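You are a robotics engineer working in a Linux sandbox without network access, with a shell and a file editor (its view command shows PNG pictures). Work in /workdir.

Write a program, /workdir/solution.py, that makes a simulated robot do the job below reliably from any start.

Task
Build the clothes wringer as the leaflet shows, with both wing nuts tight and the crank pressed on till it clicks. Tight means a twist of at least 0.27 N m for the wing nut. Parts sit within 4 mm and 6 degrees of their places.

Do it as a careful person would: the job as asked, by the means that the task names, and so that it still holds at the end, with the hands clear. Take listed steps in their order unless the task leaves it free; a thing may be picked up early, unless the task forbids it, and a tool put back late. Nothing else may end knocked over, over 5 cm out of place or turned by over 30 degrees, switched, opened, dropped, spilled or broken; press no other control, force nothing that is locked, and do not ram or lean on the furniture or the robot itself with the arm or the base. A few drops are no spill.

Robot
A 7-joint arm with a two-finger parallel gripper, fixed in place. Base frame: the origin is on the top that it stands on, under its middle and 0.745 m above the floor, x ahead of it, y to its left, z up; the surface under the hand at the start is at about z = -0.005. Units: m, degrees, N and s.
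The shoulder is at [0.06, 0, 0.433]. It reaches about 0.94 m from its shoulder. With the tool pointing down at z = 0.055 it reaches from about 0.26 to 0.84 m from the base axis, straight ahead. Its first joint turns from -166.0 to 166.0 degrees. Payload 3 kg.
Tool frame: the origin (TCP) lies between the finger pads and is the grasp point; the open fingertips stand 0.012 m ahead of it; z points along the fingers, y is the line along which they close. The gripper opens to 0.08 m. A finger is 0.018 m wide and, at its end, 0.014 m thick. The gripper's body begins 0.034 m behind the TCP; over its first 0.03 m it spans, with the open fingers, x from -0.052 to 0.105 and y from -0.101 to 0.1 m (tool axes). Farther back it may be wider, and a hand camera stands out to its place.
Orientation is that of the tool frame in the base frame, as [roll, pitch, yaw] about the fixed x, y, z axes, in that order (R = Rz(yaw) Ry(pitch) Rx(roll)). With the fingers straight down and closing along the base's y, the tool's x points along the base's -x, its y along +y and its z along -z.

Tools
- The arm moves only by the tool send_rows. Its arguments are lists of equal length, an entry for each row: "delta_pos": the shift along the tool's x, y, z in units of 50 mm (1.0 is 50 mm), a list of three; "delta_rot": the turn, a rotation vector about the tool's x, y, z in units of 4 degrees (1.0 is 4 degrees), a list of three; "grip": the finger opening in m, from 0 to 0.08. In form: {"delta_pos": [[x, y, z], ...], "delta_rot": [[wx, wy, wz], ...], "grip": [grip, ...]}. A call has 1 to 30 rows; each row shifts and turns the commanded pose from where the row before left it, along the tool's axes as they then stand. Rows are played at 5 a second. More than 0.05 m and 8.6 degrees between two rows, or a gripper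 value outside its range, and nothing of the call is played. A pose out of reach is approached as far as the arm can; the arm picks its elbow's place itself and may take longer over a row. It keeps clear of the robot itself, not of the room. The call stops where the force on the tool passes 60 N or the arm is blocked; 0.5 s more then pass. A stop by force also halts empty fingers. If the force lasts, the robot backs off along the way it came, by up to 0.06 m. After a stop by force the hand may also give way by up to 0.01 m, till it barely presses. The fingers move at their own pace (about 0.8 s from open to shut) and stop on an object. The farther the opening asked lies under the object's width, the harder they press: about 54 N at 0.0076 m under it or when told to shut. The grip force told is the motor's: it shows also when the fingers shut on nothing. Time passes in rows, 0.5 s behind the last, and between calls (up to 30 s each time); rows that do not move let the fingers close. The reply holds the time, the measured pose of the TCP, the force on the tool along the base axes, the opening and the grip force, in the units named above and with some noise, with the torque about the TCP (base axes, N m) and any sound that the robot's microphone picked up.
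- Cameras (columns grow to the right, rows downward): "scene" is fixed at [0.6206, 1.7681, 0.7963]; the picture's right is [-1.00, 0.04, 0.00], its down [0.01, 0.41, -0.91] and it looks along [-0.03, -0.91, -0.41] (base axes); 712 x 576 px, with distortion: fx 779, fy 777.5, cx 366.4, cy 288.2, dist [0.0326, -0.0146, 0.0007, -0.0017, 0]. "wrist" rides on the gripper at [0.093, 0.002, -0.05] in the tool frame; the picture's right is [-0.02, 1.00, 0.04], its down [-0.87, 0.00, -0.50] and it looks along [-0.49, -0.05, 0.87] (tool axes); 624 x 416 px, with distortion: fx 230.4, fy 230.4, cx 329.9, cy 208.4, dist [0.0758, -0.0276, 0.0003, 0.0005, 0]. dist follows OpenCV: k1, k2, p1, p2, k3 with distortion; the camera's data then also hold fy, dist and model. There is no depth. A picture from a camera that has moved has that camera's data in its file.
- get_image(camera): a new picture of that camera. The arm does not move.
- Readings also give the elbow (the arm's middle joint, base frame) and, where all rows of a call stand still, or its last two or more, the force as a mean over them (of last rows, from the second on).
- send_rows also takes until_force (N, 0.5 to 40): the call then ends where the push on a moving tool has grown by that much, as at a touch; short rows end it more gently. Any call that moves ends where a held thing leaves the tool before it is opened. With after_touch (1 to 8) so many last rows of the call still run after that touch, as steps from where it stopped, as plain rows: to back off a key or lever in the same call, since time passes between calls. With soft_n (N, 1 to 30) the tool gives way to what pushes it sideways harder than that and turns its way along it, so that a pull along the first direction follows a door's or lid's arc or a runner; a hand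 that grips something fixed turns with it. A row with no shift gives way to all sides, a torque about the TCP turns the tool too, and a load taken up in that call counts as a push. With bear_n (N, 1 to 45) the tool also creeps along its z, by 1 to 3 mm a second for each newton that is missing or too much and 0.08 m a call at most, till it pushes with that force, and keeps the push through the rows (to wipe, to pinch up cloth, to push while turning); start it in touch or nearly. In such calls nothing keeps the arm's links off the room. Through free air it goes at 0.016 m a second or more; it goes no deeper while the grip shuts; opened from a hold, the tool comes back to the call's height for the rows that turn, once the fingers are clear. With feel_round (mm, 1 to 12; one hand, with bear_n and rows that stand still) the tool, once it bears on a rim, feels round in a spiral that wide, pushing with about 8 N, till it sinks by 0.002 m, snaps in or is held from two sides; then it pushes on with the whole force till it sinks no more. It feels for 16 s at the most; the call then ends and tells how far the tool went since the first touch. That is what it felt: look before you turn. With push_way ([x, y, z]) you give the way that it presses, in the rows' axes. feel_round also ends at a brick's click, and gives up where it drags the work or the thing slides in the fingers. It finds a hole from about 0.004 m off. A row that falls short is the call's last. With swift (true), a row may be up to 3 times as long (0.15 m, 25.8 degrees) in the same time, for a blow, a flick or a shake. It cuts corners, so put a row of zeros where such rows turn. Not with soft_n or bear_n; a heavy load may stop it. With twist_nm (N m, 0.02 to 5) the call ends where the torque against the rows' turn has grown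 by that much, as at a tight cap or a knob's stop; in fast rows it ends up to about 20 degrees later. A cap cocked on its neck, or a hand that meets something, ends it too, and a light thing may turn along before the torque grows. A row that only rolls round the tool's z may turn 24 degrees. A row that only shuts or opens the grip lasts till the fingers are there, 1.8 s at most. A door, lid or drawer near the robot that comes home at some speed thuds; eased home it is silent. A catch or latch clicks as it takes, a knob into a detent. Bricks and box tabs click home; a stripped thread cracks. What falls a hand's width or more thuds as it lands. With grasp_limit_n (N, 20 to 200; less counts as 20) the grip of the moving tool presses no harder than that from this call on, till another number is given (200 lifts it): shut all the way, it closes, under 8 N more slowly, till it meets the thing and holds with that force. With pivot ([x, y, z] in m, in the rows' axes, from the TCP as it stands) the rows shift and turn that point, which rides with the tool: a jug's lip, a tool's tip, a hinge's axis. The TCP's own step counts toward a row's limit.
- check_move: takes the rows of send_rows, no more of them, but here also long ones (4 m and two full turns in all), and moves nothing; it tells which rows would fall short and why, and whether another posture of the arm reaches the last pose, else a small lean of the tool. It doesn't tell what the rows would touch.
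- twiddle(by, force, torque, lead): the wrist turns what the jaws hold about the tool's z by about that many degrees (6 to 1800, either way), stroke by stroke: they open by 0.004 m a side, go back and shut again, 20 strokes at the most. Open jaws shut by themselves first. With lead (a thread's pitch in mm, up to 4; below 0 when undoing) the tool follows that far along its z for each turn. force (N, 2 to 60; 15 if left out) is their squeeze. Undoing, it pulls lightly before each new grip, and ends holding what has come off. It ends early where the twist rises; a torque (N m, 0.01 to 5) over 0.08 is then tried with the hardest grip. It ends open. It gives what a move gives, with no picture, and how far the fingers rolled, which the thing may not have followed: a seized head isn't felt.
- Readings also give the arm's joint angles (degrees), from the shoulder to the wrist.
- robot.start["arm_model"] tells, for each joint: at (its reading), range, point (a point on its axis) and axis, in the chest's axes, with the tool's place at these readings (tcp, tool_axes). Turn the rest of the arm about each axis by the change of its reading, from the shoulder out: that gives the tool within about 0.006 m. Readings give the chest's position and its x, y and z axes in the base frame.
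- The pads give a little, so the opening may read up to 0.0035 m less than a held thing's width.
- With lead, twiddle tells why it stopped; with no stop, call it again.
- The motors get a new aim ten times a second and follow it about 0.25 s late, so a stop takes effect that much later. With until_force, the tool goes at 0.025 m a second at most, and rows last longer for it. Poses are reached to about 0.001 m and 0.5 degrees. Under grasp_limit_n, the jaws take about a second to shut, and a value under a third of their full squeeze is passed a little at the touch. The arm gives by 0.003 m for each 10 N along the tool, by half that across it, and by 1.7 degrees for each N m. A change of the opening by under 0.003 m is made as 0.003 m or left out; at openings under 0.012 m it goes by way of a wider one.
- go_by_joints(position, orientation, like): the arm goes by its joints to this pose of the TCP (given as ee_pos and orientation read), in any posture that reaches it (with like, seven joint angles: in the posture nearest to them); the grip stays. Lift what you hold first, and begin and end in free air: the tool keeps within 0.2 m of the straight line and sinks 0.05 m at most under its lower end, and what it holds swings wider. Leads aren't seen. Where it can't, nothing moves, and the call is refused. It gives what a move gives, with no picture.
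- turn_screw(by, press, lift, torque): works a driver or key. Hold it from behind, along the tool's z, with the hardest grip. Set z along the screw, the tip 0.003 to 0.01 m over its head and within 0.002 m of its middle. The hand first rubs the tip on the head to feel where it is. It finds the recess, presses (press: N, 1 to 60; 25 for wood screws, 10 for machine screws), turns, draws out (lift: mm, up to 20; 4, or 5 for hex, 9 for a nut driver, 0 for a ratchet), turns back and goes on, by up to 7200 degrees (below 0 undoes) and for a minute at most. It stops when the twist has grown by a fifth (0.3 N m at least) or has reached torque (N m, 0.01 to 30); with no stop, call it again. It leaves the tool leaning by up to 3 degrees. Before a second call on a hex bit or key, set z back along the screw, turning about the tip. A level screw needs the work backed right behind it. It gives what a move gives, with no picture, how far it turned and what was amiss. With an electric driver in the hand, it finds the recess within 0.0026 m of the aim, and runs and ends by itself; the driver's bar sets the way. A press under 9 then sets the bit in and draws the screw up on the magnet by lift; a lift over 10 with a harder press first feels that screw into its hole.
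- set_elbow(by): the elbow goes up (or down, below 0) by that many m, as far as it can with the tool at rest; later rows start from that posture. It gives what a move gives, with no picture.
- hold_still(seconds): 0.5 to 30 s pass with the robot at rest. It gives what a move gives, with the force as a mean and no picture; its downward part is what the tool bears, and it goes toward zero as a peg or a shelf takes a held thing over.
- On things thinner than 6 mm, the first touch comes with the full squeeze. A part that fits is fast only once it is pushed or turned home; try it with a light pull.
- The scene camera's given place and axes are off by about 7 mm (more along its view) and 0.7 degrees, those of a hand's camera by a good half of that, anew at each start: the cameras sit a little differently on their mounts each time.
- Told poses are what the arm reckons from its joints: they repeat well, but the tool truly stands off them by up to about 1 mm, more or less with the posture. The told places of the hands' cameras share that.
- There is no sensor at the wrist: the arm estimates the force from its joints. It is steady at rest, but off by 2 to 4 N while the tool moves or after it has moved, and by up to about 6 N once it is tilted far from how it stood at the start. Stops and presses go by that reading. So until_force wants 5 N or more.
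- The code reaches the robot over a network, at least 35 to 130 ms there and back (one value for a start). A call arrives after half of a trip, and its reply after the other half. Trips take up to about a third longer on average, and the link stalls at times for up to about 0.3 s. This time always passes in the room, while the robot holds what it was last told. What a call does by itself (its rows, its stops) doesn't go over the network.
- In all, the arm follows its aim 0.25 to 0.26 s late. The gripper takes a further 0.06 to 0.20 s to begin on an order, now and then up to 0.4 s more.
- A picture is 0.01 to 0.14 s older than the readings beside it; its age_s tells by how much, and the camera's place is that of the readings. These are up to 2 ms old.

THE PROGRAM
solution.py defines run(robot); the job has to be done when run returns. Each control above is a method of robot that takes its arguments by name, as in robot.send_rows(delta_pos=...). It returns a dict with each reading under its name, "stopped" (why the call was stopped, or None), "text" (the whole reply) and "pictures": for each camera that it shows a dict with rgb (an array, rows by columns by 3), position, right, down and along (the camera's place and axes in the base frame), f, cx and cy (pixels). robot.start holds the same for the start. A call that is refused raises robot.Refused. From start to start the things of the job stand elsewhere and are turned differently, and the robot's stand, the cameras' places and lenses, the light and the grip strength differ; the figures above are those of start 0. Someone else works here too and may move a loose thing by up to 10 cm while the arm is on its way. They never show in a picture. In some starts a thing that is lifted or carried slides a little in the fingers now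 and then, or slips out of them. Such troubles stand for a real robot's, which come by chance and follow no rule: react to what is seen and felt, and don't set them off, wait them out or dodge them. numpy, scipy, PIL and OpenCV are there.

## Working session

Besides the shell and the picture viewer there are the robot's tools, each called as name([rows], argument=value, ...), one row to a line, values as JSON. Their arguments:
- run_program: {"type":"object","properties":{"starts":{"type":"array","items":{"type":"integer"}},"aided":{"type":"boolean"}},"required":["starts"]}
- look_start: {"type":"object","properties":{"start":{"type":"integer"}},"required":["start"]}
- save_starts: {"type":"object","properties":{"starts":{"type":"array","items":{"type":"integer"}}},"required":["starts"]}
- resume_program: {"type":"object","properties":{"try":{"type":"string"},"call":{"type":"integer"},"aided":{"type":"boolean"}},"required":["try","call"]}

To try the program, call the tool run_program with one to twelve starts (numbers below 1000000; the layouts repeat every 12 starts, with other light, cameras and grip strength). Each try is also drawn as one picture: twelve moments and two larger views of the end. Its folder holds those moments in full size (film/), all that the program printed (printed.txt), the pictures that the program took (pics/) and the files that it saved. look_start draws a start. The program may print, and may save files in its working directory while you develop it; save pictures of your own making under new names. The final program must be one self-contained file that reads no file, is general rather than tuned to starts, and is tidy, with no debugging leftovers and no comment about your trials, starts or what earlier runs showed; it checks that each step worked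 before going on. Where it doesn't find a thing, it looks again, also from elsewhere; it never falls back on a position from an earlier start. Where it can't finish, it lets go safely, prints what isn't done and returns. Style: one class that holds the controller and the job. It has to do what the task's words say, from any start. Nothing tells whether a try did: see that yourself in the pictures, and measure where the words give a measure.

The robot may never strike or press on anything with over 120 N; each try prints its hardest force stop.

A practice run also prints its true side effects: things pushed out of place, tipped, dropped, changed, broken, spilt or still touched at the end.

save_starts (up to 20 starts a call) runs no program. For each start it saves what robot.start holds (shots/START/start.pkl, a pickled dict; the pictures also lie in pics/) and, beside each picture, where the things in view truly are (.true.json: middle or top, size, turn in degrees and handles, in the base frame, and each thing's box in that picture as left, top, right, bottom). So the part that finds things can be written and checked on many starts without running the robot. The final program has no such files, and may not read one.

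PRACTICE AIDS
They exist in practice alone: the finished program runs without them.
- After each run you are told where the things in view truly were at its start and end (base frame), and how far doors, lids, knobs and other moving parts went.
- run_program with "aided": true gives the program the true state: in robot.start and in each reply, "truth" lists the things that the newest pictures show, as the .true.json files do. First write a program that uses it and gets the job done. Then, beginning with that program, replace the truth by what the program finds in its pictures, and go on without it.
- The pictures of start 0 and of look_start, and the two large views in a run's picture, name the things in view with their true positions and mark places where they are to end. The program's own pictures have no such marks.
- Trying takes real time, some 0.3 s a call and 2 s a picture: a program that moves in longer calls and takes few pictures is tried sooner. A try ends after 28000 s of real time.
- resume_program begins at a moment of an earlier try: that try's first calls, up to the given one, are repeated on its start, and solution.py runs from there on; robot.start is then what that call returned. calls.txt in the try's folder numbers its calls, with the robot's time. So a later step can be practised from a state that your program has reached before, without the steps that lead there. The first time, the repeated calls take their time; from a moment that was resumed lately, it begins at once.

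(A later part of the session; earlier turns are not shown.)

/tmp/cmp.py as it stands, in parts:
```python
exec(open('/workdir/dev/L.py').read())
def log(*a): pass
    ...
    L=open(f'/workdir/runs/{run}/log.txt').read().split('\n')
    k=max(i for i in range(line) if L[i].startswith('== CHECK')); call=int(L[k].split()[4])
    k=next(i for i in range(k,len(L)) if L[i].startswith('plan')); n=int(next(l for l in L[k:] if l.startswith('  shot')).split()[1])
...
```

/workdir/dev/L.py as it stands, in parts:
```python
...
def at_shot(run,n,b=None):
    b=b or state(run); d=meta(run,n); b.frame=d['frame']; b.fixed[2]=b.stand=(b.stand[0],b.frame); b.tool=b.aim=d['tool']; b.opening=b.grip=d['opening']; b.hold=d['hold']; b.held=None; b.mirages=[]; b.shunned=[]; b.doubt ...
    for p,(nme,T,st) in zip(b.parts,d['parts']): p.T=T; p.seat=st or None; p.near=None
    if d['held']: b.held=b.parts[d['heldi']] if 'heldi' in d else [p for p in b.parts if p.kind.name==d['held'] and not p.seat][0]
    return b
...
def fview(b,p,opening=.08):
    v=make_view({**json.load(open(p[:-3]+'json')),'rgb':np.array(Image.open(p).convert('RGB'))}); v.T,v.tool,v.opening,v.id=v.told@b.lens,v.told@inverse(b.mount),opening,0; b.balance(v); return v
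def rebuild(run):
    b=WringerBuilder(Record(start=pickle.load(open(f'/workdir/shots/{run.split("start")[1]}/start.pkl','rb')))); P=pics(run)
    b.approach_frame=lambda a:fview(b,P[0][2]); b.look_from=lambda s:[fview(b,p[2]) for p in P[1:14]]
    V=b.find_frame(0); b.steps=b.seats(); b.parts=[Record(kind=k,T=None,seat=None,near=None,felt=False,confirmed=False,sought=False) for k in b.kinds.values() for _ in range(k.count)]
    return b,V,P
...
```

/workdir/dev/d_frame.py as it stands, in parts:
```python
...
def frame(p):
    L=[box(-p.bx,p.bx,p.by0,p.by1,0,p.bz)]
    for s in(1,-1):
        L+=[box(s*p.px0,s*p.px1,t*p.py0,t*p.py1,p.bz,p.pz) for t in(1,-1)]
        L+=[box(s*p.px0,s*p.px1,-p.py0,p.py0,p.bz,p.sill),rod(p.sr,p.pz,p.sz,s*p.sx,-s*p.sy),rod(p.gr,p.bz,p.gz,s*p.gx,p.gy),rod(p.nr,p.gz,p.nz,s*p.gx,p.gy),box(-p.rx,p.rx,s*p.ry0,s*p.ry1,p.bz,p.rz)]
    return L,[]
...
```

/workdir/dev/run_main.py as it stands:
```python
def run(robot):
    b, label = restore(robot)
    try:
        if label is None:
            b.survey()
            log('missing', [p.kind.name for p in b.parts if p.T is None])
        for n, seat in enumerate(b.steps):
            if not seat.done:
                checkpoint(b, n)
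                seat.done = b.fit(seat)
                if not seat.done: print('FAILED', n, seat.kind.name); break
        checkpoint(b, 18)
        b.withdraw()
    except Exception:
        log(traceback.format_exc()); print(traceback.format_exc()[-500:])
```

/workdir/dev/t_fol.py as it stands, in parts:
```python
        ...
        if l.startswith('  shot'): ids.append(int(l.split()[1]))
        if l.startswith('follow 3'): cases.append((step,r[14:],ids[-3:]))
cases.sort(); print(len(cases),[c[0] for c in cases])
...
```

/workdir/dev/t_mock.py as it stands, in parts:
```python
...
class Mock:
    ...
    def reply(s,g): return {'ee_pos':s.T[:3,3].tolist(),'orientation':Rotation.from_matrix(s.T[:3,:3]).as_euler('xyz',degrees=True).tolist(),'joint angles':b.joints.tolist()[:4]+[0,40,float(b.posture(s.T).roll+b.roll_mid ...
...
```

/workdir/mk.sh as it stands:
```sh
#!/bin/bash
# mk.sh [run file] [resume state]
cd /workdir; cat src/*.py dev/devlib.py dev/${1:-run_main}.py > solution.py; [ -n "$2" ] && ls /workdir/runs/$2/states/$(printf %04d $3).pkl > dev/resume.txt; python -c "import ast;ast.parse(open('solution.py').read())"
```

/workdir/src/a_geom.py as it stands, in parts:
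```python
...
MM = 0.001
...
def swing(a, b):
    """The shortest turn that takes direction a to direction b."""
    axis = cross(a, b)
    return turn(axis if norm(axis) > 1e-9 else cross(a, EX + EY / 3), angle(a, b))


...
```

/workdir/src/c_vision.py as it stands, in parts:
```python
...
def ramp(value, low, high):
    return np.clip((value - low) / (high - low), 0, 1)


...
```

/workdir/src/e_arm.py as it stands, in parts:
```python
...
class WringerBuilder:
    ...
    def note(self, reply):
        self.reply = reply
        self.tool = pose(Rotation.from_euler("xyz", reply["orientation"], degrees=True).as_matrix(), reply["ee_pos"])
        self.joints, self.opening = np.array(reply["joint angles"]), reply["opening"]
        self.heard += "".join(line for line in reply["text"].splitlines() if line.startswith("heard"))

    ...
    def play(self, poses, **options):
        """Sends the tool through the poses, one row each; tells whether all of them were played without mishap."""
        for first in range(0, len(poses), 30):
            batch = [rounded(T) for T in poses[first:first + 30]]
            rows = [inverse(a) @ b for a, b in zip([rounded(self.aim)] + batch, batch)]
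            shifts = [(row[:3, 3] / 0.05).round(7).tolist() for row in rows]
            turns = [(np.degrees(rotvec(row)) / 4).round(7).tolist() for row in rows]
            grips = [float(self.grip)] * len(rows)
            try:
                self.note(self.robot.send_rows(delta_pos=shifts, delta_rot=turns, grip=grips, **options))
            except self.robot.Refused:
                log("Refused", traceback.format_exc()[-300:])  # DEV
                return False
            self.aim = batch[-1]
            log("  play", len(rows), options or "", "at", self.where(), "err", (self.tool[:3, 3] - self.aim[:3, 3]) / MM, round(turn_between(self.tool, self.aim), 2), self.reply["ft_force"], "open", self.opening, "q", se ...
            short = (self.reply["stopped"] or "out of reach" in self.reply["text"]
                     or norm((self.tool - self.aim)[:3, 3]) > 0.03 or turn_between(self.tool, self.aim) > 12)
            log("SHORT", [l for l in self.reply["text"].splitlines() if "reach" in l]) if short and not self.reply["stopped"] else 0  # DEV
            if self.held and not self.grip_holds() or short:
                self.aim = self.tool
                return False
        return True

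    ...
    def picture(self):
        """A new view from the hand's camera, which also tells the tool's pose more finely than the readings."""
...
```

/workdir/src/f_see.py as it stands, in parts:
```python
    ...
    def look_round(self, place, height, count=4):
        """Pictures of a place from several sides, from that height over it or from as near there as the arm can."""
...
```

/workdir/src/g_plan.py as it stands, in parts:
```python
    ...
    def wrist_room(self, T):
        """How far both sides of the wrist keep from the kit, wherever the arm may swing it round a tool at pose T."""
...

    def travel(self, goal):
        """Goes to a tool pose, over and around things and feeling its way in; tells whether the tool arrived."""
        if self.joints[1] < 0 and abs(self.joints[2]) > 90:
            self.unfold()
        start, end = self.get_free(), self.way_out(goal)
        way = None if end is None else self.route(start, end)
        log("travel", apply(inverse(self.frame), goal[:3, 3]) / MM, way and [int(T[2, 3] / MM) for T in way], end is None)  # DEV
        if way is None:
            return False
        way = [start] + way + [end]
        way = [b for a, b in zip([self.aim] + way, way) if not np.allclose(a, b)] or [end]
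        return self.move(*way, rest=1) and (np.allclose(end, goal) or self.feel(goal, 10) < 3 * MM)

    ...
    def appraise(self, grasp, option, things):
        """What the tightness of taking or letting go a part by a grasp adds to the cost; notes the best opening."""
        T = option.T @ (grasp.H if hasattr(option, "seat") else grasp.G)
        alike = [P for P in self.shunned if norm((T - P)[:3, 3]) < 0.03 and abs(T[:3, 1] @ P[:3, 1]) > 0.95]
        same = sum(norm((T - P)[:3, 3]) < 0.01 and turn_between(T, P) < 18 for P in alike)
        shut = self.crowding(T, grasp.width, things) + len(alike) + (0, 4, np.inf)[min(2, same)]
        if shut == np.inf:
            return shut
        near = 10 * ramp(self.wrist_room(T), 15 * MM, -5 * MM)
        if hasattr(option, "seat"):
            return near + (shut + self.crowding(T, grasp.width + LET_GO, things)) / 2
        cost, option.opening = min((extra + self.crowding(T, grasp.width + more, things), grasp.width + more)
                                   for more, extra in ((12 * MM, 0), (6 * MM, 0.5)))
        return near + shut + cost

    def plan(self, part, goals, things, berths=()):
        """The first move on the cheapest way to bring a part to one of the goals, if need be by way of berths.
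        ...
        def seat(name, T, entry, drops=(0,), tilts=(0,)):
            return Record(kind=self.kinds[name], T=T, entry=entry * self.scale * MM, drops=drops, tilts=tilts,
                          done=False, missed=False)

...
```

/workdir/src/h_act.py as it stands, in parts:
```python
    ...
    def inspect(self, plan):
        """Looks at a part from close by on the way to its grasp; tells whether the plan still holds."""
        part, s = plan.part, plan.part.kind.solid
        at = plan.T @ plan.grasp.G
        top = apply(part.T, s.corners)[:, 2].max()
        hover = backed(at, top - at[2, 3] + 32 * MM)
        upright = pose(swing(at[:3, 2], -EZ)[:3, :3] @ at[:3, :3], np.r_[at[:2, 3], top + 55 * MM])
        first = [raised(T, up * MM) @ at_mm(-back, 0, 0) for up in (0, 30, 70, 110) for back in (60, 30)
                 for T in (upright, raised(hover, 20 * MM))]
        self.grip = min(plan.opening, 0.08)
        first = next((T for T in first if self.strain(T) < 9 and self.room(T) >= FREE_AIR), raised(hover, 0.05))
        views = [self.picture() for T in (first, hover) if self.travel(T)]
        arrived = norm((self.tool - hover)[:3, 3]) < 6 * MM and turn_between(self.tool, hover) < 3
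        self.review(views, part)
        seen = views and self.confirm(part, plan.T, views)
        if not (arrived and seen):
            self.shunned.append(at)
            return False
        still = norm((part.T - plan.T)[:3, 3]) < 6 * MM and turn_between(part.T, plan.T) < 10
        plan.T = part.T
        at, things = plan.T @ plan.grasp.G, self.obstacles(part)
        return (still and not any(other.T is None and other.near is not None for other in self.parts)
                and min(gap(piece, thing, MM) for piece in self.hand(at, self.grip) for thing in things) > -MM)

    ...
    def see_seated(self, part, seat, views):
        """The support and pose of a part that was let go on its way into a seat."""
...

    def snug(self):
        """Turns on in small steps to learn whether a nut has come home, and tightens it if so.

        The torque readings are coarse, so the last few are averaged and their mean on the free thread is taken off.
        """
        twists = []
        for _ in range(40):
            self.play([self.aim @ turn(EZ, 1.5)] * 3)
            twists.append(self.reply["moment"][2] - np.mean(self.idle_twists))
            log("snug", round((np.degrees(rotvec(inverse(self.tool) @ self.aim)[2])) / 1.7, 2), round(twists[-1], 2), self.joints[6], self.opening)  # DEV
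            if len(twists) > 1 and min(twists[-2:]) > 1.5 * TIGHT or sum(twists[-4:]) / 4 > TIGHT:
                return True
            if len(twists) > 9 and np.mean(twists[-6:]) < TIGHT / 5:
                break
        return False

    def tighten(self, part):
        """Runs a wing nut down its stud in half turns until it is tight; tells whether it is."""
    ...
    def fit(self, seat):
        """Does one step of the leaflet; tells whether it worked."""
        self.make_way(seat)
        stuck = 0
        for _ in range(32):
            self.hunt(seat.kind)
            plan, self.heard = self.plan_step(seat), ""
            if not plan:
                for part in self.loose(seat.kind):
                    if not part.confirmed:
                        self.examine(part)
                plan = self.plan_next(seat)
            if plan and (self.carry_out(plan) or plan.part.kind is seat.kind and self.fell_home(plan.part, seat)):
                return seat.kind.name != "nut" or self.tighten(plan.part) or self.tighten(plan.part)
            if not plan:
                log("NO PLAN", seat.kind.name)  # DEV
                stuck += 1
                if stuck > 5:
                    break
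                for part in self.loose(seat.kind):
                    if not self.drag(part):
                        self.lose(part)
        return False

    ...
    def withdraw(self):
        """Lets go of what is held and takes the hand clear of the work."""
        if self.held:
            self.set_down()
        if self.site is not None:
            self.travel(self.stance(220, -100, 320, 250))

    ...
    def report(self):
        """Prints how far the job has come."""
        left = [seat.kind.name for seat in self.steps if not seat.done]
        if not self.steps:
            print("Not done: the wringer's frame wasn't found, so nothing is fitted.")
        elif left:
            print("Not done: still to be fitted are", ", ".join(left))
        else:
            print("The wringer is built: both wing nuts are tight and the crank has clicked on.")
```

```bash
cd /workdir && python - <<'E'
def sub(p,a,b):
    s=open(p).read(); assert s.count(a)==1,(p,a,s.count(a)); open(p,'w').write(s.replace(a,b))
sub('src/g_plan.py','near = 10 * ramp(self.wrist_room(T), 15 * MM, -5 * MM)','near = 20 * ramp(self.wrist_room(T), 15 * MM, -25 * MM)')
sub('src/g_plan.py','''    def travel(self, goal):''','''    def centre_elbow(self):
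        """Raises the elbow as far as it goes, which brings the wrist to the middle of its swing."""
        with suppress(self.robot.Refused):
            self.note(self.robot.set_elbow(by=0.2))
        log("ELBOW", self.joints, (self.tool - self.aim)[:3, 3] / MM)  # DEV

    def travel(self, goal):''')
sub('src/h_act.py','''        views = [self.picture() for T in (first, hover) if self.travel(T)]
''','''        views = [self.picture()] if self.travel(first) else []
        if views and self.wrist_room(at) < 8 * MM:
            self.centre_elbow()
        views += [self.picture()] if self.travel(hover) else []
''')
sub('src/e_arm.py','''            short = (self.reply["stopped"] or''','''            if "leant on" in self.reply["text"]:
                log("LEANT", [l for l in self.reply["text"].splitlines() if "leant" in l])  # DEV
                self.shunned += [self.aim] * 2
            short = (self.reply["stopped"] or''')
sub('src/h_act.py','''    def snug(self):''','''    def bar_in_place(self):
        """Looks whether the top bar, which lies loose on its studs until the nuts are down, is still in its place."""
        bar = next(part for part in self.parts if part.kind.name == "bar")
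        if self.see_seated(bar, bar.seat, [self.picture()])[0] < 0.33:
            views = self.look_round(self.frame[:3, 3], 240, 3)
            bar.seat.done = not views or self.see_seated(bar, bar.seat, views)[0] > 0.33
        return bar.seat.done

    def snug(self):''')
sub('src/h_act.py','''                return seat.kind.name != "nut" or self.tighten(plan.part) or self.tighten(plan.part)
''','''                return (seat.kind.name != "nut"
                        or self.bar_in_place() and (self.tighten(plan.part) or self.tighten(plan.part)))
''')
sub('src/h_act.py','''        """Prints how far the job has come."""
''','''        """Prints how far the job has come, and whether the arm has met anything on the way."""
        if knock := self.reply.get("hardest press of base, trunk or arm so far"):
            print("The arm has touched something; its hardest press was", knock)
''')
E
cat > /tmp/barchk2.py <<'E'
exec(open('/workdir/dev/L.py').read())
def log(*a): pass
b,V,P=rebuild('070_start428'); b.parts=[Record(kind=s.kind,T=s.T,seat=s) for s in b.steps[:13]]; bar=b.parts[9]
for cs in ((647,649,651),(743,745,747)):
    V=[fview(b,p,.025) for c,t,p in P if c in cs]; print(len(V),b.see_seated(bar,bar.seat,V)[0])
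for f in sorted(glob.glob('/workdir/runs/0[456]*/log.txt')):
    run=f.split('/')[-2]; L=open(f).read().split('\n'); step=0
    for i,l in enumerate(L):
        if l.startswith('== CHECK'): step=int(l.split()[2])
        if l.startswith('follow 3') and step>9:
          try:
            ns=[int(x.split()[1]) for x in L[:i] if x.startswith('  shot')][-3:]; b=at_shot(run,ns[-1]); V=views(b,run,ns)
            bar=next(p for p in b.parts if p.kind.name=='bar'); print(run,step,round(b.see_seated(bar,b.steps[9],V)[0],2),l)
          except Exception as e: print(run,repr(e))
          break
E
sed -i 's/and r\[2\] in (2,12,13) and r\[0\]\[:3\] in (.065.,.056.)/and r[0] in ("065_start413","065_start418","056_start329","052_start322")/' /tmp/cmp.py
export OMP_NUM_THREADS=1 OPENBLAS_NUM_THREADS=1; (timeout 100 python /tmp/barchk2.py > /tmp/o1 2>&1 & (python /tmp/cmp.py 0; python /tmp/cmp.py 1) > /tmp/o2 2>&1; wait); cat /tmp/o1; grep -v OLD /tmp/o2 | cut -c1-290
python - <<'E'
s=open('/workdir/dev/run_main.py').read()
if 'b.report()' not in s: open('/workdir/dev/run_main.py','w').write(s.replace("        b.withdraw()\n","        b.withdraw(); b.report()\n"))
E
./mk.sh run_main
```

```text
3 0.2920412103039028
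3 0.27805336314564516
042_start48 15 0.64 follow 3 0.45 0.45 [-0.6 -0.2  0. ] 0.09
042_start49 16 0.65 follow 3 0.5 0.5 [ 0.6 -0.2 -0. ] 0.37
042_start50 12 0.66 follow 3 0.48 0.47 [ 0.1 -0.1  0. ] 0.02
042_start51 12 0.62 follow 3 0.48 0.48 [ 0.1  0.5 -0. ] 0.02
042_start52 13 0.6 follow 3 0.3 0.45 [-2.4  2.6  0. ] 0.15
042_start55 12 0.64 follow 3 0.49 0.49 [-0.2  0.1  0. ] 0.23
042_start58 10 0.62 follow 3 0.47 0.5 [-0.2  0.6 -0. ] 0.04
042_start59 16 0.65 follow 3 0.53 0.53 [-0.4  0.1 -0. ] 0.09
044_start62 17 0.65 follow 3 0.42 0.43 [ 0.3  0.6 -0. ] 0.01
044_start63 17 0.62 follow 3 0.47 0.48 [-0.   0.4 -0. ] 0.12
044_start64 17 0.63 follow 3 0.52 0.58 [ 0.6  0.7 -0. ] 0.04
044_start68 15 0.63 follow 3 0.48 0.49 [-0.1  0.3 -0. ] 0.02
044_start70 15 0.62 follow 3 0.5 0.5 [ 0.1  0.  -0. ] 0.13
049_start203 15 0.63 follow 3 0.48 0.5 [ 0.1 -0.2 -0. ] 0.48
049_start206 12 0.66 follow 3 0.47 0.48 [0.3 0.5 0. ] 0.1
049_start207 12 0.62 follow 3 0.47 0.5 [0.2 0.3 0.1] 0.05
049_start210 12 0.64 follow 3 0.51 0.53 [-0.4  0.4 -0. ] 0.19
049_start84 15 0.61 follow 3 0.45 0.46 [-0.5 -0.1 -0. ] 0.1
049_start85 16 0.61 follow 3 0.23 0.49 [-10.6   2.4   0. ] 0.18
049_start91 17 0.63 follow 3 0.48 0.49 [ 0.1  0.4 -0. ] 0.11
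051_start301 15 0.63 follow 3 0.49 0.52 [-0.8  0.4  0.1] 0.17
051_start303 12 0.63 follow 3 0.51 0.52 [-0.2  0.3 -0. ] 0.07
051_start304 17 0.61 follow 3 0.48 0.49 [ 1.2 -0.  -0. ] 0.41
051_start305 14 0.64 follow 3 0.53 0.53 [-0.4  0.1 -0. ] 0.01
051_start306 12 0.63 follow 3 0.49 0.5 [0.2 0.2 0.1] 0.05
051_start309 15 0.64 follow 3 0.52 0.54 [ 0.6  0.5 -0. ] 0.52
051_start310 10 0.64 follow 3 0.44 0.46 [ 0.1 -0.4  0. ] 0.01
051_start311 17 0.63 follow 3 0.54 0.54 [-0.1 -0.1 -0.1] 0.11
052_start309 12 0.66 follow 3 0.48 0.48 [ 0.4  0.1 -0. ] 0.32
052_start312 15 0.63 follow 3 0.45 0.47 [ 0.7 -0.3  0. ] 0.33
052_start313 15 0.62 follow 3 0.5 0.51 [ 0.6  0.1 -0. ] 0.39
052_start314 12 0.65 follow 3 0.42 0.42 [0.4 0.1 0. ] 0.14
052_start317 12 0.6 follow 3 0.43 0.43 [ 0.4 -0.1  0. ] 0.13
052_start320 14 0.64 follow 3 0.48 0.48 [ 0.3  0.1 -0.1] 0.02
052_start322 15 0.6 follow 3 0.49 0.49 [ 0.3 -0.3  0. ] 0.22
053_start313 16 0.18 follow 3 0.13 0.17 [ 14.9 -24.6  -0. ] 14.14
054_start313 16 0.57 follow 3 0.52 0.52 [ 0.3  0.1 -0. ] 0.21
056_start311 12 0.63 follow 3 0.46 0.47 [ 0.   0.3 -0. ] 0.09
056_start313 15 0.62 follow 3 0.49 0.51 [ 0.   0.3 -0. ] 0.16
056_start323 13 0.65 follow 3 0.48 0.5 [-0.3  0.5 -0. ] 0.03
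056_start326 12 0.64 follow 3 0.43 0.45 [-0.5  0.5  0. ] 0.19
056_start328 15 0.61 follow 3 0.48 0.48 [0.2 0.1 0. ] 0.17
056_start330 17 0.6 follow 3 0.48 0.5 [ 0.   0.6 -0. ] 0.01
065_start402 12 0.6 follow 3 0.42 0.42 [ 0.2  0.4 -0. ] 0.08
065_start413 16 0.63 follow 3 0.49 0.51 [-0.4  0.2 -0. ] 0.04
065_start419 15 0.64 follow 3 0.47 0.48 [-0.1 -0.3 -0. ] 0.21
065_start421 15 0.62 follow 3 0.41 0.44 [-0.5  0.7  0. ] 0.2
        NEW crank c22 [162, -73] l0 b3 r0>[9, -203] l0 b26 r43 w19 | nut PINCH c2 [230, -127] l0 b9 r38>[316, -180] l0 b17 r99 w36 | nut c18 [326, -174] l45 b7 r99>[319, -180] l28 b62 r99 w36 | nut c6 [317, -178] l0 b17 r99>seat r99 w15
        NEW nut PINCH c2 [214, -256] l0 b34 r99>[275, -63] l0 b7 r46 w34 | nut c28 [268, -60] l0 b6 r40>[290, -65] l0 b7 r59 w37 | nut c17 [289, -67] l45 b59 r37>[295, -61] l27 b48 r99 w37 | nut c6 [295, -59] l0 b6 r62>seat r99 w15
        NEW nut PINCH c2 [214, -256] l0 b34 r99>[275, -63] l0 b7 r46 w33 | nut c28 [268, -60] l0 b6 r40>[291, -65] l0 b7 r59 w37 | nut c17 [289, -67] l45 b59 r37>[295, -61] l27 b48 r99 w37 | nut c6 [295, -59] l0 b6 r62>seat r99 w15
        NEW crank c22 [162, -73] l0 b3 r0>[-17, -198] l0 b27 r42 w19 | nut PINCH c2 [230, -127] l0 b9 r38>[316, -180] l0 b17 r99 w36 | nut c18 [325, -174] l45 b8 r99>[318, -180] l28 b62 r99 w36 | nut c6 [316, -178] l0 b17 r99>seat r99 w15
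```

```bash
cd /workdir && sed -i 's/self.see_seated(bar, bar.seat, views)\[0\] > 0.33/self.see_seated(bar, bar.seat, views)[0] > 0.42/' src/h_act.py && ./mk.sh run_main && grep -n "0.42" src/h_act.py
```

```text
368:            bar.seat.done = not views or self.see_seated(bar, bar.seat, views)[0] > 0.42
```

run_program(starts=[428,437,438,439,441,442,443,444,445,446,447,448], aided=true)

```text
start 428: the program ran to its end; ended at 1347 s after 699 calls; force stops 0; side effects: none; picture: runs/075_start428/film.png
truly, at the start (base frame, m): drip pan middle [0.71, 0.178, 0.014], turned 134.0 degrees; drive roller middle [0.755, -0.067, 0.026], turned 130.0 degrees; top roller middle [0.699, -0.015, 0.026], turned 130.0 degrees; top bar middle [0.901, -0.091, 0.022], turned 25.0 degrees; feed shelf middle [0.587, 0.323, 0.015], turned 129.0 degrees; bearing fork middle [0.284, 0.328, 0.033], turned -8.0 degrees; pressure block middle [0.322, 0.22, 0.015], turned -176.0 degrees; coil spring middle [0.327, 0.418, 0.014], turned -29.0 degrees; cloth guide middle [0.567, 0.42, 0.005], turned 69.0 degrees; steel washer middle [0.364, 0.445, 0.012], turned 130.0 degrees; bearing fork middle [0.383, 0.259, 0.033], turned 106.0 degrees; pressure block middle [0.444, 0.339, 0.015], turned 156.0 degrees; coil spring middle [0.266, 0.469, 0.004], turned 166.0 degrees; cloth guide middle [0.432, 0.444, 0.015], turned -35.0 degrees; steel washer middle [0.417, 0.493, 0.012], turned -40.0 degrees; wringer crank middle [0.506, 0.298, 0.035], turned 130.0 degrees
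truly, at the end (base frame, m): drip pan middle [0.533, 0.099, 0.025], turned 130.0 degrees; drive roller middle [0.527, 0.103, 0.061], turned 40.0 degrees; top roller middle [0.533, 0.098, 0.098], turned -140.0 degrees; top bar middle [0.532, 0.098, 0.154], turned 130.0 degrees; feed shelf middle [0.572, 0.13, 0.071], turned 130.0 degrees; bearing fork middle [0.468, 0.175, 0.074], turned 130.0 degrees; pressure block middle [0.597, 0.02, 0.116], turned 130.0 degrees; coil spring middle [0.598, 0.02, 0.129], turned -40.0 degrees; cloth guide middle [0.53, 0.181, 0.087], turned 64.0 degrees; steel washer middle [0.582, 0.007, 0.153], turned -132.0 degrees; bearing fork middle [0.598, 0.019, 0.074], turned -50.0 degrees; pressure block middle [0.468, 0.175, 0.116], turned 130.0 degrees; coil spring middle [0.469, 0.175, 0.129], turned 155.0 degrees; cloth guide middle [0.614, 0.08, 0.087], turned -53.0 degrees; steel washer middle [0.484, 0.189, 0.153], turned -133.0 degrees; wringer crank middle [0.436, 0.212, 0.044], turned -140.0 degrees
The wringer is built: both wing nuts are tight and the crank has clicked on.

start 437: the program ran to its end; ended at 1233 s after 629 calls; force stops 0; side effects: none; picture: runs/075_start437/film.png
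truly, at the start (base frame, m): drip pan middle [0.746, 0.126, 0.016], turned -56.0 degrees; drive roller middle [0.789, -0.122, 0.028], turned -52.0 degrees; top roller middle [0.734, -0.067, 0.028], turned 128.0 degrees; top bar middle [0.805, -0.209, 0.027], turned 47.0 degrees; feed shelf middle [0.618, 0.288, 0.017], turned 144.0 degrees; bearing fork middle [0.497, 0.283, 0.035], turned 16.0 degrees; pressure block middle [0.405, 0.2, 0.018], turned 76.0 degrees; coil spring middle [0.305, 0.45, 0.007], turned 22.0 degrees; cloth guide middle [0.498, 0.374, 0.017], turned 35.0 degrees; steel washer middle [0.418, 0.404, 0.015], turned 113.0 degrees; bearing fork middle [0.417, 0.319, 0.035], turned -66.0 degrees; pressure block middle [0.576, 0.386, 0.018], turned 170.0 degrees; coil spring middle [0.333, 0.408, 0.007], turned -94.0 degrees; cloth guide middle [0.332, 0.23, 0.017], turned 146.0 degrees; steel washer middle [0.474, 0.453, 0.015], turned -47.0 degrees; wringer crank middle [0.595, 0.225, 0.015], turned 151.0 degrees
truly, at the end (base frame, m): drip pan middle [0.571, 0.049, 0.027], turned 128.0 degrees; drive roller middle [0.566, 0.055, 0.064], turned 38.0 degrees; top roller middle [0.572, 0.046, 0.101], turned -142.0 degrees; top bar middle [0.571, 0.049, 0.157], turned 128.0 degrees; feed shelf middle [0.611, 0.08, 0.074], turned 128.0 degrees; bearing fork middle [0.509, 0.128, 0.077], turned 128.0 degrees; pressure block middle [0.633, -0.032, 0.119], turned 128.0 degrees; coil spring middle [0.508, 0.128, 0.132], turned -7.0 degrees; cloth guide middle [0.572, 0.133, 0.089], turned 31.0 degrees; steel washer middle [0.618, -0.044, 0.155], turned -163.0 degrees; bearing fork middle [0.634, -0.032, 0.077], turned -52.0 degrees; pressure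 block middle [0.509, 0.128, 0.119], turned 128.0 degrees; coil spring middle [0.634, -0.032, 0.132], turned -149.0 degrees; cloth guide middle [0.652, 0.028, 0.089], turned 134.0 degrees; steel washer middle [0.525, 0.141, 0.155], turned 36.0 degrees; wringer crank middle [0.478, 0.166, 0.046], turned -142.0 degrees
The wringer is built: both wing nuts are tight and the crank has clicked on.

start 438: the program ran to its end; ended at 1342 s after 690 calls; force stops 0; side effects: none; picture: runs/075_start438/film.png
truly, at the start (base frame, m): drip pan middle [0.614, 0.277, 0.019], turned -30.0 degrees; drive roller middle [0.741, 0.07, 0.032], turned -33.0 degrees; top roller middle [0.671, 0.105, 0.032], turned -33.0 degrees; top bar middle [0.821, -0.039, 0.029], turned -105.0 degrees; feed shelf middle [0.421, 0.393, 0.021], turned -32.0 degrees; bearing fork middle [0.272, 0.286, 0.039], turned 98.0 degrees; pressure block middle [0.339, 0.554, 0.015], turned 179.0 degrees; coil spring middle [0.127, 0.451, 0.009], turned 1.0 degrees; cloth guide middle [0.205, 0.344, 0.02], turned 125.0 degrees; steel washer middle [0.203, 0.466, 0.018], turned -11.0 degrees; bearing fork middle [0.3, 0.332, 0.039], turned 71.0 degrees; pressure block middle [0.204, 0.238, 0.021], turned -110.0 degrees; coil spring middle [0.067, 0.343, 0.009], turned 157.0 degrees; cloth guide middle [0.29, 0.478, 0.02], turned 31.0 degrees; steel washer middle [0.241, 0.529, 0.018], turned 147.0 degrees; wringer crank middle [0.179, 0.544, 0.013], turned -172.0 degrees
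truly, at the end (base frame, m): drip pan middle [0.471, 0.166, 0.031], turned -34.0 degrees; drive roller middle [0.464, 0.171, 0.069], turned 57.0 degrees; top roller middle [0.472, 0.165, 0.108], turned -123.0 degrees; top bar middle [0.471, 0.166, 0.166], turned -33.0 degrees; feed shelf middle [0.501, 0.211, 0.079], turned -33.0 degrees; bearing fork middle [0.558, 0.108, 0.082], turned 147.0 degrees; pressure block middle [0.558, 0.108, 0.126], turned 146.0 degrees; coil spring middle [0.381, 0.225, 0.14], turned -29.0 degrees; cloth guide middle [0.557, 0.173, 0.095], turned 98.0 degrees; steel washer middle [0.546, 0.09, 0.164], turned -101.0 degrees; bearing fork middle [0.382, 0.225, 0.082], turned 147.0 degrees; pressure block middle [0.382, 0.225, 0.126], turned 147.0 degrees; coil spring middle [0.558, 0.108, 0.14], turned 103.0 degrees; cloth guide middle [0.443, 0.249, 0.095], turned 27.0 degrees; steel washer middle [0.394, 0.242, 0.164], turned 128.0 degrees; wringer crank middle [0.34, 0.253, 0.051], turned 56.0 degrees
The wringer is built: both wing nuts are tight and the crank has clicked on.

start 439: the program ran to its end; ended at 1650 s after 851 calls; force stops 0; side effects: none; picture: runs/075_start439/film.png
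truly, at the start (base frame, m): drip pan middle [0.501, -0.464, 0.017], turned -94.0 degrees; drive roller middle [0.365, -0.639, 0.029], turned 81.0 degrees; top roller middle [0.368, -0.564, 0.029], turned 81.0 degrees; top bar middle [0.279, -0.807, 0.018], turned 40.0 degrees; feed shelf middle [0.526, -0.255, 0.019], turned -98.0 degrees; bearing fork middle [0.253, -0.097, 0.01], turned -152.0 degrees; pressure block middle [0.438, -0.126, 0.019], turned 131.0 degrees; coil spring middle [0.399, 0.035, 0.008], turned -90.0 degrees; cloth guide middle [0.295, -0.139, 0.018], turned 64.0 degrees; steel washer middle [0.491, -0.02, 0.016], turned -113.0 degrees; bearing fork middle [0.33, -0.135, 0.037], turned 111.0 degrees; pressure block middle [0.43, -0.051, 0.019], turned -6.0 degrees; coil spring middle [0.479, 0.057, 0.008], turned -19.0 degrees; cloth guide middle [0.373, 0.013, 0.018], turned -91.0 degrees; steel washer middle [0.562, -0.031, 0.016], turned 75.0 degrees; wringer crank middle [0.604, -0.245, 0.012], turned 80.0 degrees
truly, at the end (base frame, m): drip pan middle [0.344, -0.369, 0.028], turned -100.0 degrees; drive roller middle [0.346, -0.36, 0.065], turned -9.0 degrees; top roller middle [0.343, -0.369, 0.101], turned -9.0 degrees; top bar middle [0.343, -0.368, 0.156], turned -99.0 degrees; feed shelf middle [0.394, -0.377, 0.074], turned -99.0 degrees; bearing fork middle [0.328, -0.467, 0.077], turned -99.0 degrees; pressure block middle [0.36, -0.27, 0.119], turned 81.0 degrees; coil spring middle [0.328, -0.467, 0.132], turned -109.0 degrees; cloth guide middle [0.384, -0.44, 0.089], turned 19.0 degrees; steel washer middle [0.308, -0.463, 0.155], turned 158.0 degrees; bearing fork middle [0.36, -0.27, 0.077], turned 81.0 degrees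; pressure block middle [0.327, -0.466, 0.119], turned 81.0 degrees; coil spring middle [0.36, -0.27, 0.132], turned -22.0 degrees; cloth guide middle [0.405, -0.313, 0.089], turned -89.0 degrees; steel washer middle [0.38, -0.273, 0.155], turned 49.0 degrees; wringer crank middle [0.368, -0.222, 0.047], turned -9.0 degrees
The wringer is built: both wing nuts are tight and the crank has clicked on.

start 441: the program ran to its end; ended at 1262 s after 647 calls; force stops 0; side effects: none; picture: runs/075_start441/film.png
truly, at the start (base frame, m): drip pan middle [0.636, 0.405, 0.02], turned -33.0 degrees; drive roller middle [0.759, 0.176, 0.033], turned -33.0 degrees; top roller middle [0.686, 0.211, 0.033], turned 147.0 degrees; top bar middle [0.877, 0.069, 0.024], turned -69.0 degrees; feed shelf middle [0.445, 0.499, 0.022], turned -36.0 degrees; bearing fork middle [0.279, 0.471, 0.04], turned 154.0 degrees; pressure block middle [0.335, 0.427, 0.022], turned -93.0 degrees; coil spring middle [0.15, 0.484, 0.02], turned 63.0 degrees; cloth guide middle [0.355, 0.655, 0.011], turned 150.0 degrees; steel washer middle [0.214, 0.558, 0.019], turned -37.0 degrees; bearing fork middle [0.121, 0.403, 0.04], turned -83.0 degrees; pressure block middle [0.227, 0.365, 0.022], turned -29.0 degrees; coil spring middle [0.162, 0.513, 0.02], turned -41.0 degrees; cloth guide middle [0.293, 0.365, 0.021], turned -175.0 degrees; steel washer middle [0.248, 0.624, 0.019], turned 169.0 degrees; wringer crank middle [0.397, 0.459, 0.042], turned 147.0 degrees
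truly, at the end (base frame, m): drip pan middle [0.489, 0.268, 0.032], turned 147.0 degrees; drive roller middle [0.48, 0.273, 0.07], turned 57.0 degrees; top roller middle [0.49, 0.268, 0.108], turned -123.0 degrees; top bar middle [0.487, 0.269, 0.166], turned 147.0 degrees; feed shelf middle [0.516, 0.313, 0.08], turned -33.0 degrees; bearing fork middle [0.4, 0.325, 0.083], turned -33.0 degrees; pressure block middle [0.576, 0.211, 0.127], turned 148.0 degrees; coil spring middle [0.4, 0.324, 0.14], turned -126.0 degrees; cloth guide middle [0.574, 0.277, 0.096], turned 2.0 degrees; steel washer middle [0.564, 0.193, 0.165], turned 47.0 degrees; bearing fork middle [0.576, 0.211, 0.083], turned -33.0 degrees; pressure block middle [0.4, 0.325, 0.127], turned 147.0 degrees; coil spring middle [0.576, 0.211, 0.14], turned -83.0 degrees; cloth guide middle [0.459, 0.351, 0.096], turned 145.0 degrees; steel washer middle [0.411, 0.342, 0.165], turned -101.0 degrees; wringer crank middle [0.356, 0.352, 0.051], turned -123.0 degrees
The wringer is built: both wing nuts are tight and the crank has clicked on.

start 442: the program ran to its end; ended at 466 s after 269 calls; force stops 0; side effects: wr fork0 on the floor; picture: runs/075_start442/film.png
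truly, at the start (base frame, m): drip pan middle [0.685, 0.152, 0.014], turned -45.0 degrees; drive roller middle [0.748, -0.071, 0.026], turned -47.0 degrees; top roller middle [0.69, -0.021, 0.026], turned -47.0 degrees; top bar middle [0.834, -0.203, 0.019], turned 168.0 degrees; feed shelf middle [0.54, 0.324, 0.015], turned -47.0 degrees; bearing fork middle [0.465, 0.44, 0.033], turned 76.0 degrees; pressure block middle [0.37, 0.404, 0.015], turned -70.0 degrees; coil spring middle [0.148, 0.377, 0.004], turned 17.0 degrees; cloth guide middle [0.423, 0.387, 0.014], turned 53.0 degrees; steel washer middle [0.324, 0.424, 0.012], turned -56.0 degrees; bearing fork middle [0.211, 0.285, 0.033], turned -50.0 degrees; pressure block middle [0.317, 0.301, 0.015], turned -151.0 degrees; coil spring middle [0.243, 0.468, 0.004], turned -148.0 degrees; cloth guide middle [0.402, 0.321, 0.014], turned 97.0 degrees; steel washer middle [0.38, 0.473, 0.012], turned 153.0 degrees; wringer crank middle [0.487, 0.253, 0.012], turned 60.0 degrees
truly, at the end (base frame, m): drip pan middle [0.517, 0.082, 0.025], turned -47.0 degrees; drive roller middle [0.748, -0.07, 0.026], turned -47.0 degrees; top roller middle [0.69, -0.021, 0.026], turned -47.0 degrees; top bar middle [0.834, -0.203, 0.019], turned 168.0 degrees; feed shelf middle [0.54, 0.324, 0.015], turned -47.0 degrees; pressure block middle [0.37, 0.404, 0.015], turned -70.0 degrees; coil spring middle [0.148, 0.377, 0.004], turned 17.0 degrees; cloth guide middle [0.423, 0.387, 0.014], turned 53.0 degrees; steel washer middle [0.324, 0.424, 0.012], turned -56.0 degrees; bearing fork middle [0.447, 0.157, 0.075], turned -47.0 degrees; pressure block middle [0.317, 0.301, 0.015], turned -151.0 degrees; coil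 spring middle [0.243, 0.468, 0.004], turned -148.0 degrees; cloth guide middle [0.402, 0.321, 0.014], turned 97.0 degrees; steel washer middle [0.38, 0.473, 0.012], turned 153.0 degrees; wringer crank middle [0.487, 0.253, 0.012], turned 60.0 degrees; wing nut middle [0.454, 0.336, 0.01], turned -44.0 degrees
FAILED 2 fork
Not done: still to be fitted are fork, drive roller, top roller, block, block, spring, spring, bar, washer, washer, nut, nut, shelf, guide, guide, crank

start 443: the program ran to its end; ended at 1640 s after 855 calls; force stops 0; side effects: none; picture: runs/075_start443/film.png
truly, at the start (base frame, m): drip pan middle [0.691, 0.351, 0.017], turned -18.0 degrees; drive roller middle [0.796, 0.12, 0.029], turned -35.0 degrees; top roller middle [0.728, 0.155, 0.029], turned -35.0 degrees; top bar middle [0.887, 0.004, 0.022], turned -134.0 degrees; feed shelf middle [0.504, 0.447, 0.019], turned -40.0 degrees; bearing fork middle [0.322, 0.477, 0.037], turned 162.0 degrees; pressure block middle [0.202, 0.309, 0.013], turned -90.0 degrees; coil spring middle [0.223, 0.502, 0.008], turned 11.0 degrees; cloth guide middle [0.337, 0.313, 0.018], turned 137.0 degrees; steel washer middle [0.285, 0.513, 0.016], turned 156.0 degrees; bearing fork middle [0.358, 0.402, 0.037], turned -73.0 degrees; pressure block middle [0.45, 0.576, 0.01], turned -88.0 degrees; coil spring middle [0.187, 0.523, 0.008], turned -81.0 degrees; cloth guide middle [0.388, 0.449, 0.018], turned 70.0 degrees; steel washer middle [0.324, 0.578, 0.016], turned 151.0 degrees; wringer crank middle [0.554, 0.484, 0.013], turned -23.0 degrees
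truly, at the end (base frame, m): drip pan middle [0.536, 0.219, 0.028], turned 145.0 degrees; drive roller middle [0.53, 0.223, 0.065], turned 55.0 degrees; top roller middle [0.539, 0.217, 0.102], turned -125.0 degrees; top bar middle [0.537, 0.219, 0.159], turned 145.0 degrees; feed shelf middle [0.566, 0.262, 0.075], turned -35.0 degrees; bearing fork middle [0.453, 0.277, 0.078], turned -35.0 degrees; pressure block middle [0.621, 0.161, 0.12], turned 145.0 degrees; cloth guide middle [0.62, 0.224, 0.091], turned 84.0 degrees; steel washer middle [0.608, 0.145, 0.157], turned 65.0 degrees; bearing fork middle [0.621, 0.161, 0.078], turned -35.0 degrees; pressure block middle [0.453, 0.277, 0.12], turned 145.0 degrees; cloth guide middle [0.512, 0.3, 0.091], turned 79.0 degrees; steel washer middle [0.465, 0.295, 0.157], turned -102.0 degrees; wringer crank middle [0.413, 0.305, 0.048], turned -124.0 degrees; wing nut middle [0.608, 0.144, 0.169], turned 28.0 degrees; wing nut middle [0.465, 0.294, 0.169], turned 25.0 degrees
The wringer is built: both wing nuts are tight and the crank has clicked on.

start 444: the program ran to its end; ended at 1398 s after 721 calls; force stops 0; side effects: none; picture: runs/075_start444/film.png
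truly, at the start (base frame, m): drip pan middle [0.707, 0.144, 0.015], turned 120.0 degrees; drive roller middle [0.678, -0.04, 0.027], turned -55.0 degrees; top roller middle [0.73, -0.097, 0.027], turned -55.0 degrees; top bar middle [0.869, -0.187, 0.016], turned 43.0 degrees; feed shelf middle [0.58, 0.323, 0.016], turned -60.0 degrees; bearing fork middle [0.291, 0.291, 0.035], turned -57.0 degrees; pressure block middle [0.3, 0.207, 0.011], turned 29.0 degrees; coil spring middle [0.249, 0.446, 0.005], turned 77.0 degrees; cloth guide middle [0.535, 0.442, 0.016], turned 93.0 degrees; steel washer middle [0.375, 0.459, 0.014], turned -73.0 degrees; bearing fork middle [0.237, 0.334, 0.035], turned -123.0 degrees; pressure block middle [0.353, 0.33, 0.017], turned 44.0 degrees; coil spring middle [0.303, 0.425, 0.015], turned -110.0 degrees; cloth guide middle [0.415, 0.338, 0.016], turned 105.0 degrees; steel washer middle [0.439, 0.496, 0.014], turned -51.0 degrees; wringer crank middle [0.538, 0.262, 0.014], turned -54.0 degrees
truly, at the end (base frame, m): drip pan middle [0.52, 0.09, 0.026], turned 125.0 degrees; drive roller middle [0.515, 0.095, 0.064], turned 35.0 degrees; top roller middle [0.521, 0.087, 0.102], turned 35.0 degrees; top bar middle [0.519, 0.089, 0.158], turned 125.0 degrees; feed shelf middle [0.562, 0.119, 0.074], turned -55.0 degrees; bearing fork middle [0.461, 0.173, 0.077], turned 125.0 degrees; pressure block middle [0.578, 0.004, 0.12], turned -54.0 degrees; coil spring middle [0.46, 0.173, 0.133], turned 50.0 degrees; cloth guide middle [0.6, 0.064, 0.09], turned 41.0 degrees; steel washer middle [0.56, -0.008, 0.157], turned 12.0 degrees; bearing fork middle [0.579, 0.004, 0.077], turned 125.0 degrees; pressure block middle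 [0.46, 0.173, 0.12], turned -56.0 degrees; cloth guide middle [0.524, 0.174, 0.09], turned 110.0 degrees; steel washer middle [0.478, 0.185, 0.157], turned 44.0 degrees; wringer crank middle [0.432, 0.214, 0.046], turned -145.0 degrees; wing nut middle [0.561, -0.008, 0.169], turned -56.0 degrees
The wringer is built: both wing nuts are tight and the crank has clicked on.

start 445: the program ran to its end; ended at 1313 s after 661 calls; force stops 0; side effects: none; picture: runs/075_start445/film.png
truly, at the start (base frame, m): drip pan middle [0.791, 0.096, 0.017], turned 123.0 degrees; drive roller middle [0.809, -0.142, 0.029], turned -49.0 degrees; top roller middle [0.753, -0.093, 0.029], turned -49.0 degrees; top bar middle [0.884, -0.198, 0.028], turned -148.0 degrees; feed shelf middle [0.609, 0.25, 0.019], turned -68.0 degrees; bearing fork middle [0.351, 0.233, 0.036], turned -90.0 degrees; pressure block middle [0.437, 0.164, 0.019], turned 44.0 degrees; coil spring middle [0.346, 0.379, 0.008], turned 106.0 degrees; cloth guide middle [0.483, 0.279, 0.018], turned 167.0 degrees; steel washer middle [0.41, 0.352, 0.016], turned 131.0 degrees; bearing fork middle [0.57, 0.385, 0.027], turned 77.0 degrees; pressure block middle [0.46, 0.231, 0.019], turned 0.0 degrees; coil spring middle [0.326, 0.418, 0.008], turned 64.0 degrees; cloth guide middle [0.637, 0.317, 0.007], turned 123.0 degrees; steel washer middle [0.461, 0.401, 0.016], turned -35.0 degrees; wringer crank middle [0.566, 0.184, 0.016], turned 18.0 degrees
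truly, at the end (base frame, m): drip pan middle [0.587, 0.013, 0.028], turned -49.0 degrees; drive roller middle [0.58, 0.02, 0.064], turned 41.0 degrees; top roller middle [0.585, 0.012, 0.101], turned -139.0 degrees; top bar middle [0.586, 0.014, 0.156], turned -49.0 degrees; feed shelf middle [0.623, 0.047, 0.074], turned -49.0 degrees; bearing fork middle [0.651, -0.062, 0.077], turned -49.0 degrees; pressure block middle [0.651, -0.062, 0.119], turned 131.0 degrees; coil spring middle [0.652, -0.062, 0.131], turned 95.0 degrees; cloth guide middle [0.581, 0.096, 0.089], turned 169.0 degrees; steel washer middle [0.636, -0.075, 0.155], turned 32.0 degrees; bearing fork middle [0.519, 0.088, 0.077], turned -49.0 degrees; pressure block middle [0.519, 0.089, 0.119], turned -48.0 degrees; coil spring middle [0.52, 0.089, 0.132], turned 44.0 degrees; cloth guide middle [0.666, -0.001, 0.089], turned 33.0 degrees; steel washer middle [0.535, 0.102, 0.155], turned 65.0 degrees; wringer crank middle [0.487, 0.125, 0.047], turned -138.0 degrees
The wringer is built: both wing nuts are tight and the crank has clicked on.

start 446: the program ran to its end; ended at 1461 s after 737 calls; force stops 0; side effects: none; picture: runs/075_start446/film.png
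truly, at the start (base frame, m): drip pan middle [0.697, 0.041, 0.012], turned -57.0 degrees; drive roller middle [0.723, -0.204, 0.024], turned -57.0 degrees; top roller middle [0.673, -0.144, 0.024], turned -57.0 degrees; top bar middle [0.782, -0.35, 0.012], turned 33.0 degrees; feed shelf middle [0.583, 0.218, 0.013], turned -57.0 degrees; bearing fork middle [0.453, 0.283, 0.032], turned 17.0 degrees; pressure block middle [0.392, 0.217, 0.014], turned 90.0 degrees; coil spring middle [0.342, 0.333, 0.012], turned -67.0 degrees; cloth guide middle [0.44, 0.184, 0.013], turned -38.0 degrees; steel washer middle [0.383, 0.368, 0.01], turned -39.0 degrees; bearing fork middle [0.204, 0.23, 0.022], turned -108.0 degrees; pressure block middle [0.308, 0.199, 0.014], turned 63.0 degrees; coil spring middle [0.283, 0.316, 0.012], turned -168.0 degrees; cloth guide middle [0.532, 0.359, 0.013], turned -2.0 degrees; steel washer middle [0.45, 0.412, 0.01], turned 147.0 degrees; wringer crank middle [0.633, 0.269, 0.006], turned 115.0 degrees
truly, at the end (base frame, m): drip pan middle [0.516, -0.007, 0.023], turned -57.0 degrees; drive roller middle [0.512, -0.002, 0.061], turned 33.0 degrees; top roller middle [0.518, -0.009, 0.099], turned -147.0 degrees; top bar middle [0.517, -0.008, 0.157], turned 123.0 degrees; feed shelf middle [0.561, 0.02, 0.071], turned -57.0 degrees; bearing fork middle [0.461, 0.079, 0.074], turned 123.0 degrees; pressure block middle [0.46, 0.08, 0.117], turned 123.0 degrees; coil spring middle [0.461, 0.08, 0.131], turned -80.0 degrees; cloth guide middle [0.598, -0.036, 0.087], turned -80.0 degrees; steel washer middle [0.555, -0.107, 0.155], turned -125.0 degrees; bearing fork middle [0.574, -0.096, 0.074], turned 123.0 degrees; pressure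 block middle [0.573, -0.096, 0.117], turned 123.0 degrees; cloth guide middle [0.524, 0.077, 0.087], turned 4.0 degrees; steel washer middle [0.478, 0.091, 0.155], turned 56.0 degrees; wringer crank middle [0.433, 0.121, 0.043], turned 23.0 degrees; wing nut middle [0.478, 0.091, 0.167], turned 101.0 degrees
The wringer is built: both wing nuts are tight and the crank has clicked on.

start 447: the program ran to its end; ended at 712 s after 354 calls; force stops 0; side effects: none; picture: runs/075_start447/film.png
truly, at the start (base frame, m): drip pan middle [0.624, 0.22, 0.011], turned -44.0 degrees; drive roller middle [0.71, -0.005, 0.024], turned 137.0 degrees; top roller middle [0.647, 0.04, 0.024], turned 137.0 degrees; top bar middle [0.868, -0.046, 0.015], turned -123.0 degrees; feed shelf middle [0.469, 0.383, 0.013], turned -32.0 degrees; bearing fork middle [0.328, 0.325, 0.031], turned 83.0 degrees; pressure block middle [0.227, 0.255, 0.013], turned 176.0 degrees; coil spring middle [0.179, 0.47, 0.001], turned -172.0 degrees; cloth guide middle [0.151, 0.297, 0.012], turned -6.0 degrees; steel washer middle [0.24, 0.461, 0.01], turned -51.0 degrees; bearing fork middle [0.303, 0.265, 0.031], turned -58.0 degrees; pressure block middle [0.368, 0.376, 0.013], turned 48.0 degrees; coil spring middle [0.131, 0.454, 0.001], turned 1.0 degrees; cloth guide middle [0.166, 0.341, 0.012], turned 123.0 degrees; steel washer middle [0.296, 0.52, 0.01], turned -59.0 degrees; wringer crank middle [0.464, 0.293, 0.01], turned 54.0 degrees
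truly, at the end (base frame, m): drip pan middle [0.461, 0.133, 0.023], turned -42.0 degrees; drive roller middle [0.452, 0.14, 0.06], turned 48.0 degrees; top roller middle [0.461, 0.133, 0.098], turned 47.0 degrees; top bar middle [0.868, -0.046, 0.015], turned -124.0 degrees; feed shelf middle [0.469, 0.383, 0.013], turned -32.0 degrees; bearing fork middle [0.385, 0.202, 0.074], turned -42.0 degrees; pressure block middle [0.227, 0.255, 0.013], turned 176.0 degrees; coil spring middle [0.179, 0.47, 0.001], turned -172.0 degrees; cloth guide middle [0.151, 0.297, 0.012], turned -6.0 degrees; steel washer middle [0.24, 0.461, 0.01], turned -51.0 degrees; bearing fork middle [0.538, 0.062, 0.074], turned 138.0 degrees; pressure block middle [0.384, 0.203, 0.117], turned -43.0 degrees; coil spring middle [0.131, 0.454, 0.001], turned 1.0 degrees; cloth guide middle [0.166, 0.341, 0.012], turned 123.0 degrees; steel washer middle [0.296, 0.52, 0.01], turned -59.0 degrees; wringer crank middle [0.464, 0.293, 0.01], turned 54.0 degrees
FAILED 6 block
Not done: still to be fitted are block, spring, spring, bar, washer, washer, nut, nut, shelf, guide, guide, crank

start 448: the program ran to its end; ended at 1727 s after 871 calls; force stops 0; side effects: wr crank is still touched; picture: runs/075_start448/film.png
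truly, at the start (base frame, m): drip pan middle [0.624, 0.358, 0.011], turned -34.0 degrees; drive roller middle [0.744, 0.156, 0.024], turned -35.0 degrees; top roller middle [0.673, 0.193, 0.024], turned -35.0 degrees; top bar middle [0.866, 0.082, 0.017], turned 63.0 degrees; feed shelf middle [0.424, 0.504, 0.013], turned 148.0 degrees; bearing fork middle [0.19, 0.342, 0.032], turned -45.0 degrees; pressure block middle [0.313, 0.453, 0.013], turned 85.0 degrees; coil spring middle [0.125, 0.531, 0.001], turned 87.0 degrees; cloth guide middle [0.328, 0.509, 0.012], turned 125.0 degrees; steel washer middle [0.203, 0.573, 0.01], turned 146.0 degrees; bearing fork middle [0.201, 0.417, 0.032], turned 38.0 degrees; pressure block middle [0.374, 0.608, 0.013], turned -74.0 degrees; coil spring middle [0.174, 0.527, 0.011], turned -114.0 degrees; cloth guide middle [0.241, 0.392, 0.012], turned 71.0 degrees; steel washer middle [0.249, 0.642, 0.01], turned 143.0 degrees; wringer crank middle [0.388, 0.459, 0.034], turned 145.0 degrees
truly, at the end (base frame, m): drip pan middle [0.489, 0.249, 0.023], turned -34.0 degrees; drive roller middle [0.483, 0.253, 0.062], turned 56.0 degrees; top roller middle [0.492, 0.248, 0.101], turned 56.0 degrees; top bar middle [0.49, 0.249, 0.16], turned -35.0 degrees; feed shelf middle [0.519, 0.295, 0.072], turned 146.0 degrees; bearing fork middle [0.579, 0.189, 0.076], turned -34.0 degrees; pressure block middle [0.578, 0.188, 0.12], turned -34.0 degrees; coil spring middle [0.577, 0.189, 0.134], turned 6.0 degrees; cloth guide middle [0.577, 0.255, 0.089], turned 97.0 degrees; steel washer middle [0.413, 0.327, 0.159], turned -128.0 degrees; bearing fork middle [0.401, 0.31, 0.076], turned 146.0 degrees; pressure block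 middle [0.4, 0.31, 0.12], turned 146.0 degrees; coil spring middle [0.401, 0.31, 0.134], turned -96.0 degrees; cloth guide middle [0.462, 0.334, 0.089], turned 67.0 degrees; steel washer middle [0.566, 0.171, 0.159], turned 43.0 degrees; wringer crank middle [0.322, 0.362, 0.042], turned -23.0 degrees
^^^^^^^^^^^^^^^^^^^^^^^^^^^^
  File "solution.py", line 978, in play
    self.note(self.robot.send_rows(delta_pos=shifts, delta_rot=turns, grip=grips, **options))
              ~~~~~~~~~~~~~~~~~~~~^^^^^^^^^^^^^^^^^^^^^^^^^^^^^^^^^^^^^^^^^^^^^^^^^^^^^^^^^^
  File "solution.py", line 2294, in call
    if self.calls - _LAST[0] > _LAST[1]: _LAST[0] = 10**9; raise RuntimeError('step cap')
                                                           ^^^^^^^^^^^^^^^^^^^^^^^^^^^^^^
RuntimeError: step cap
```

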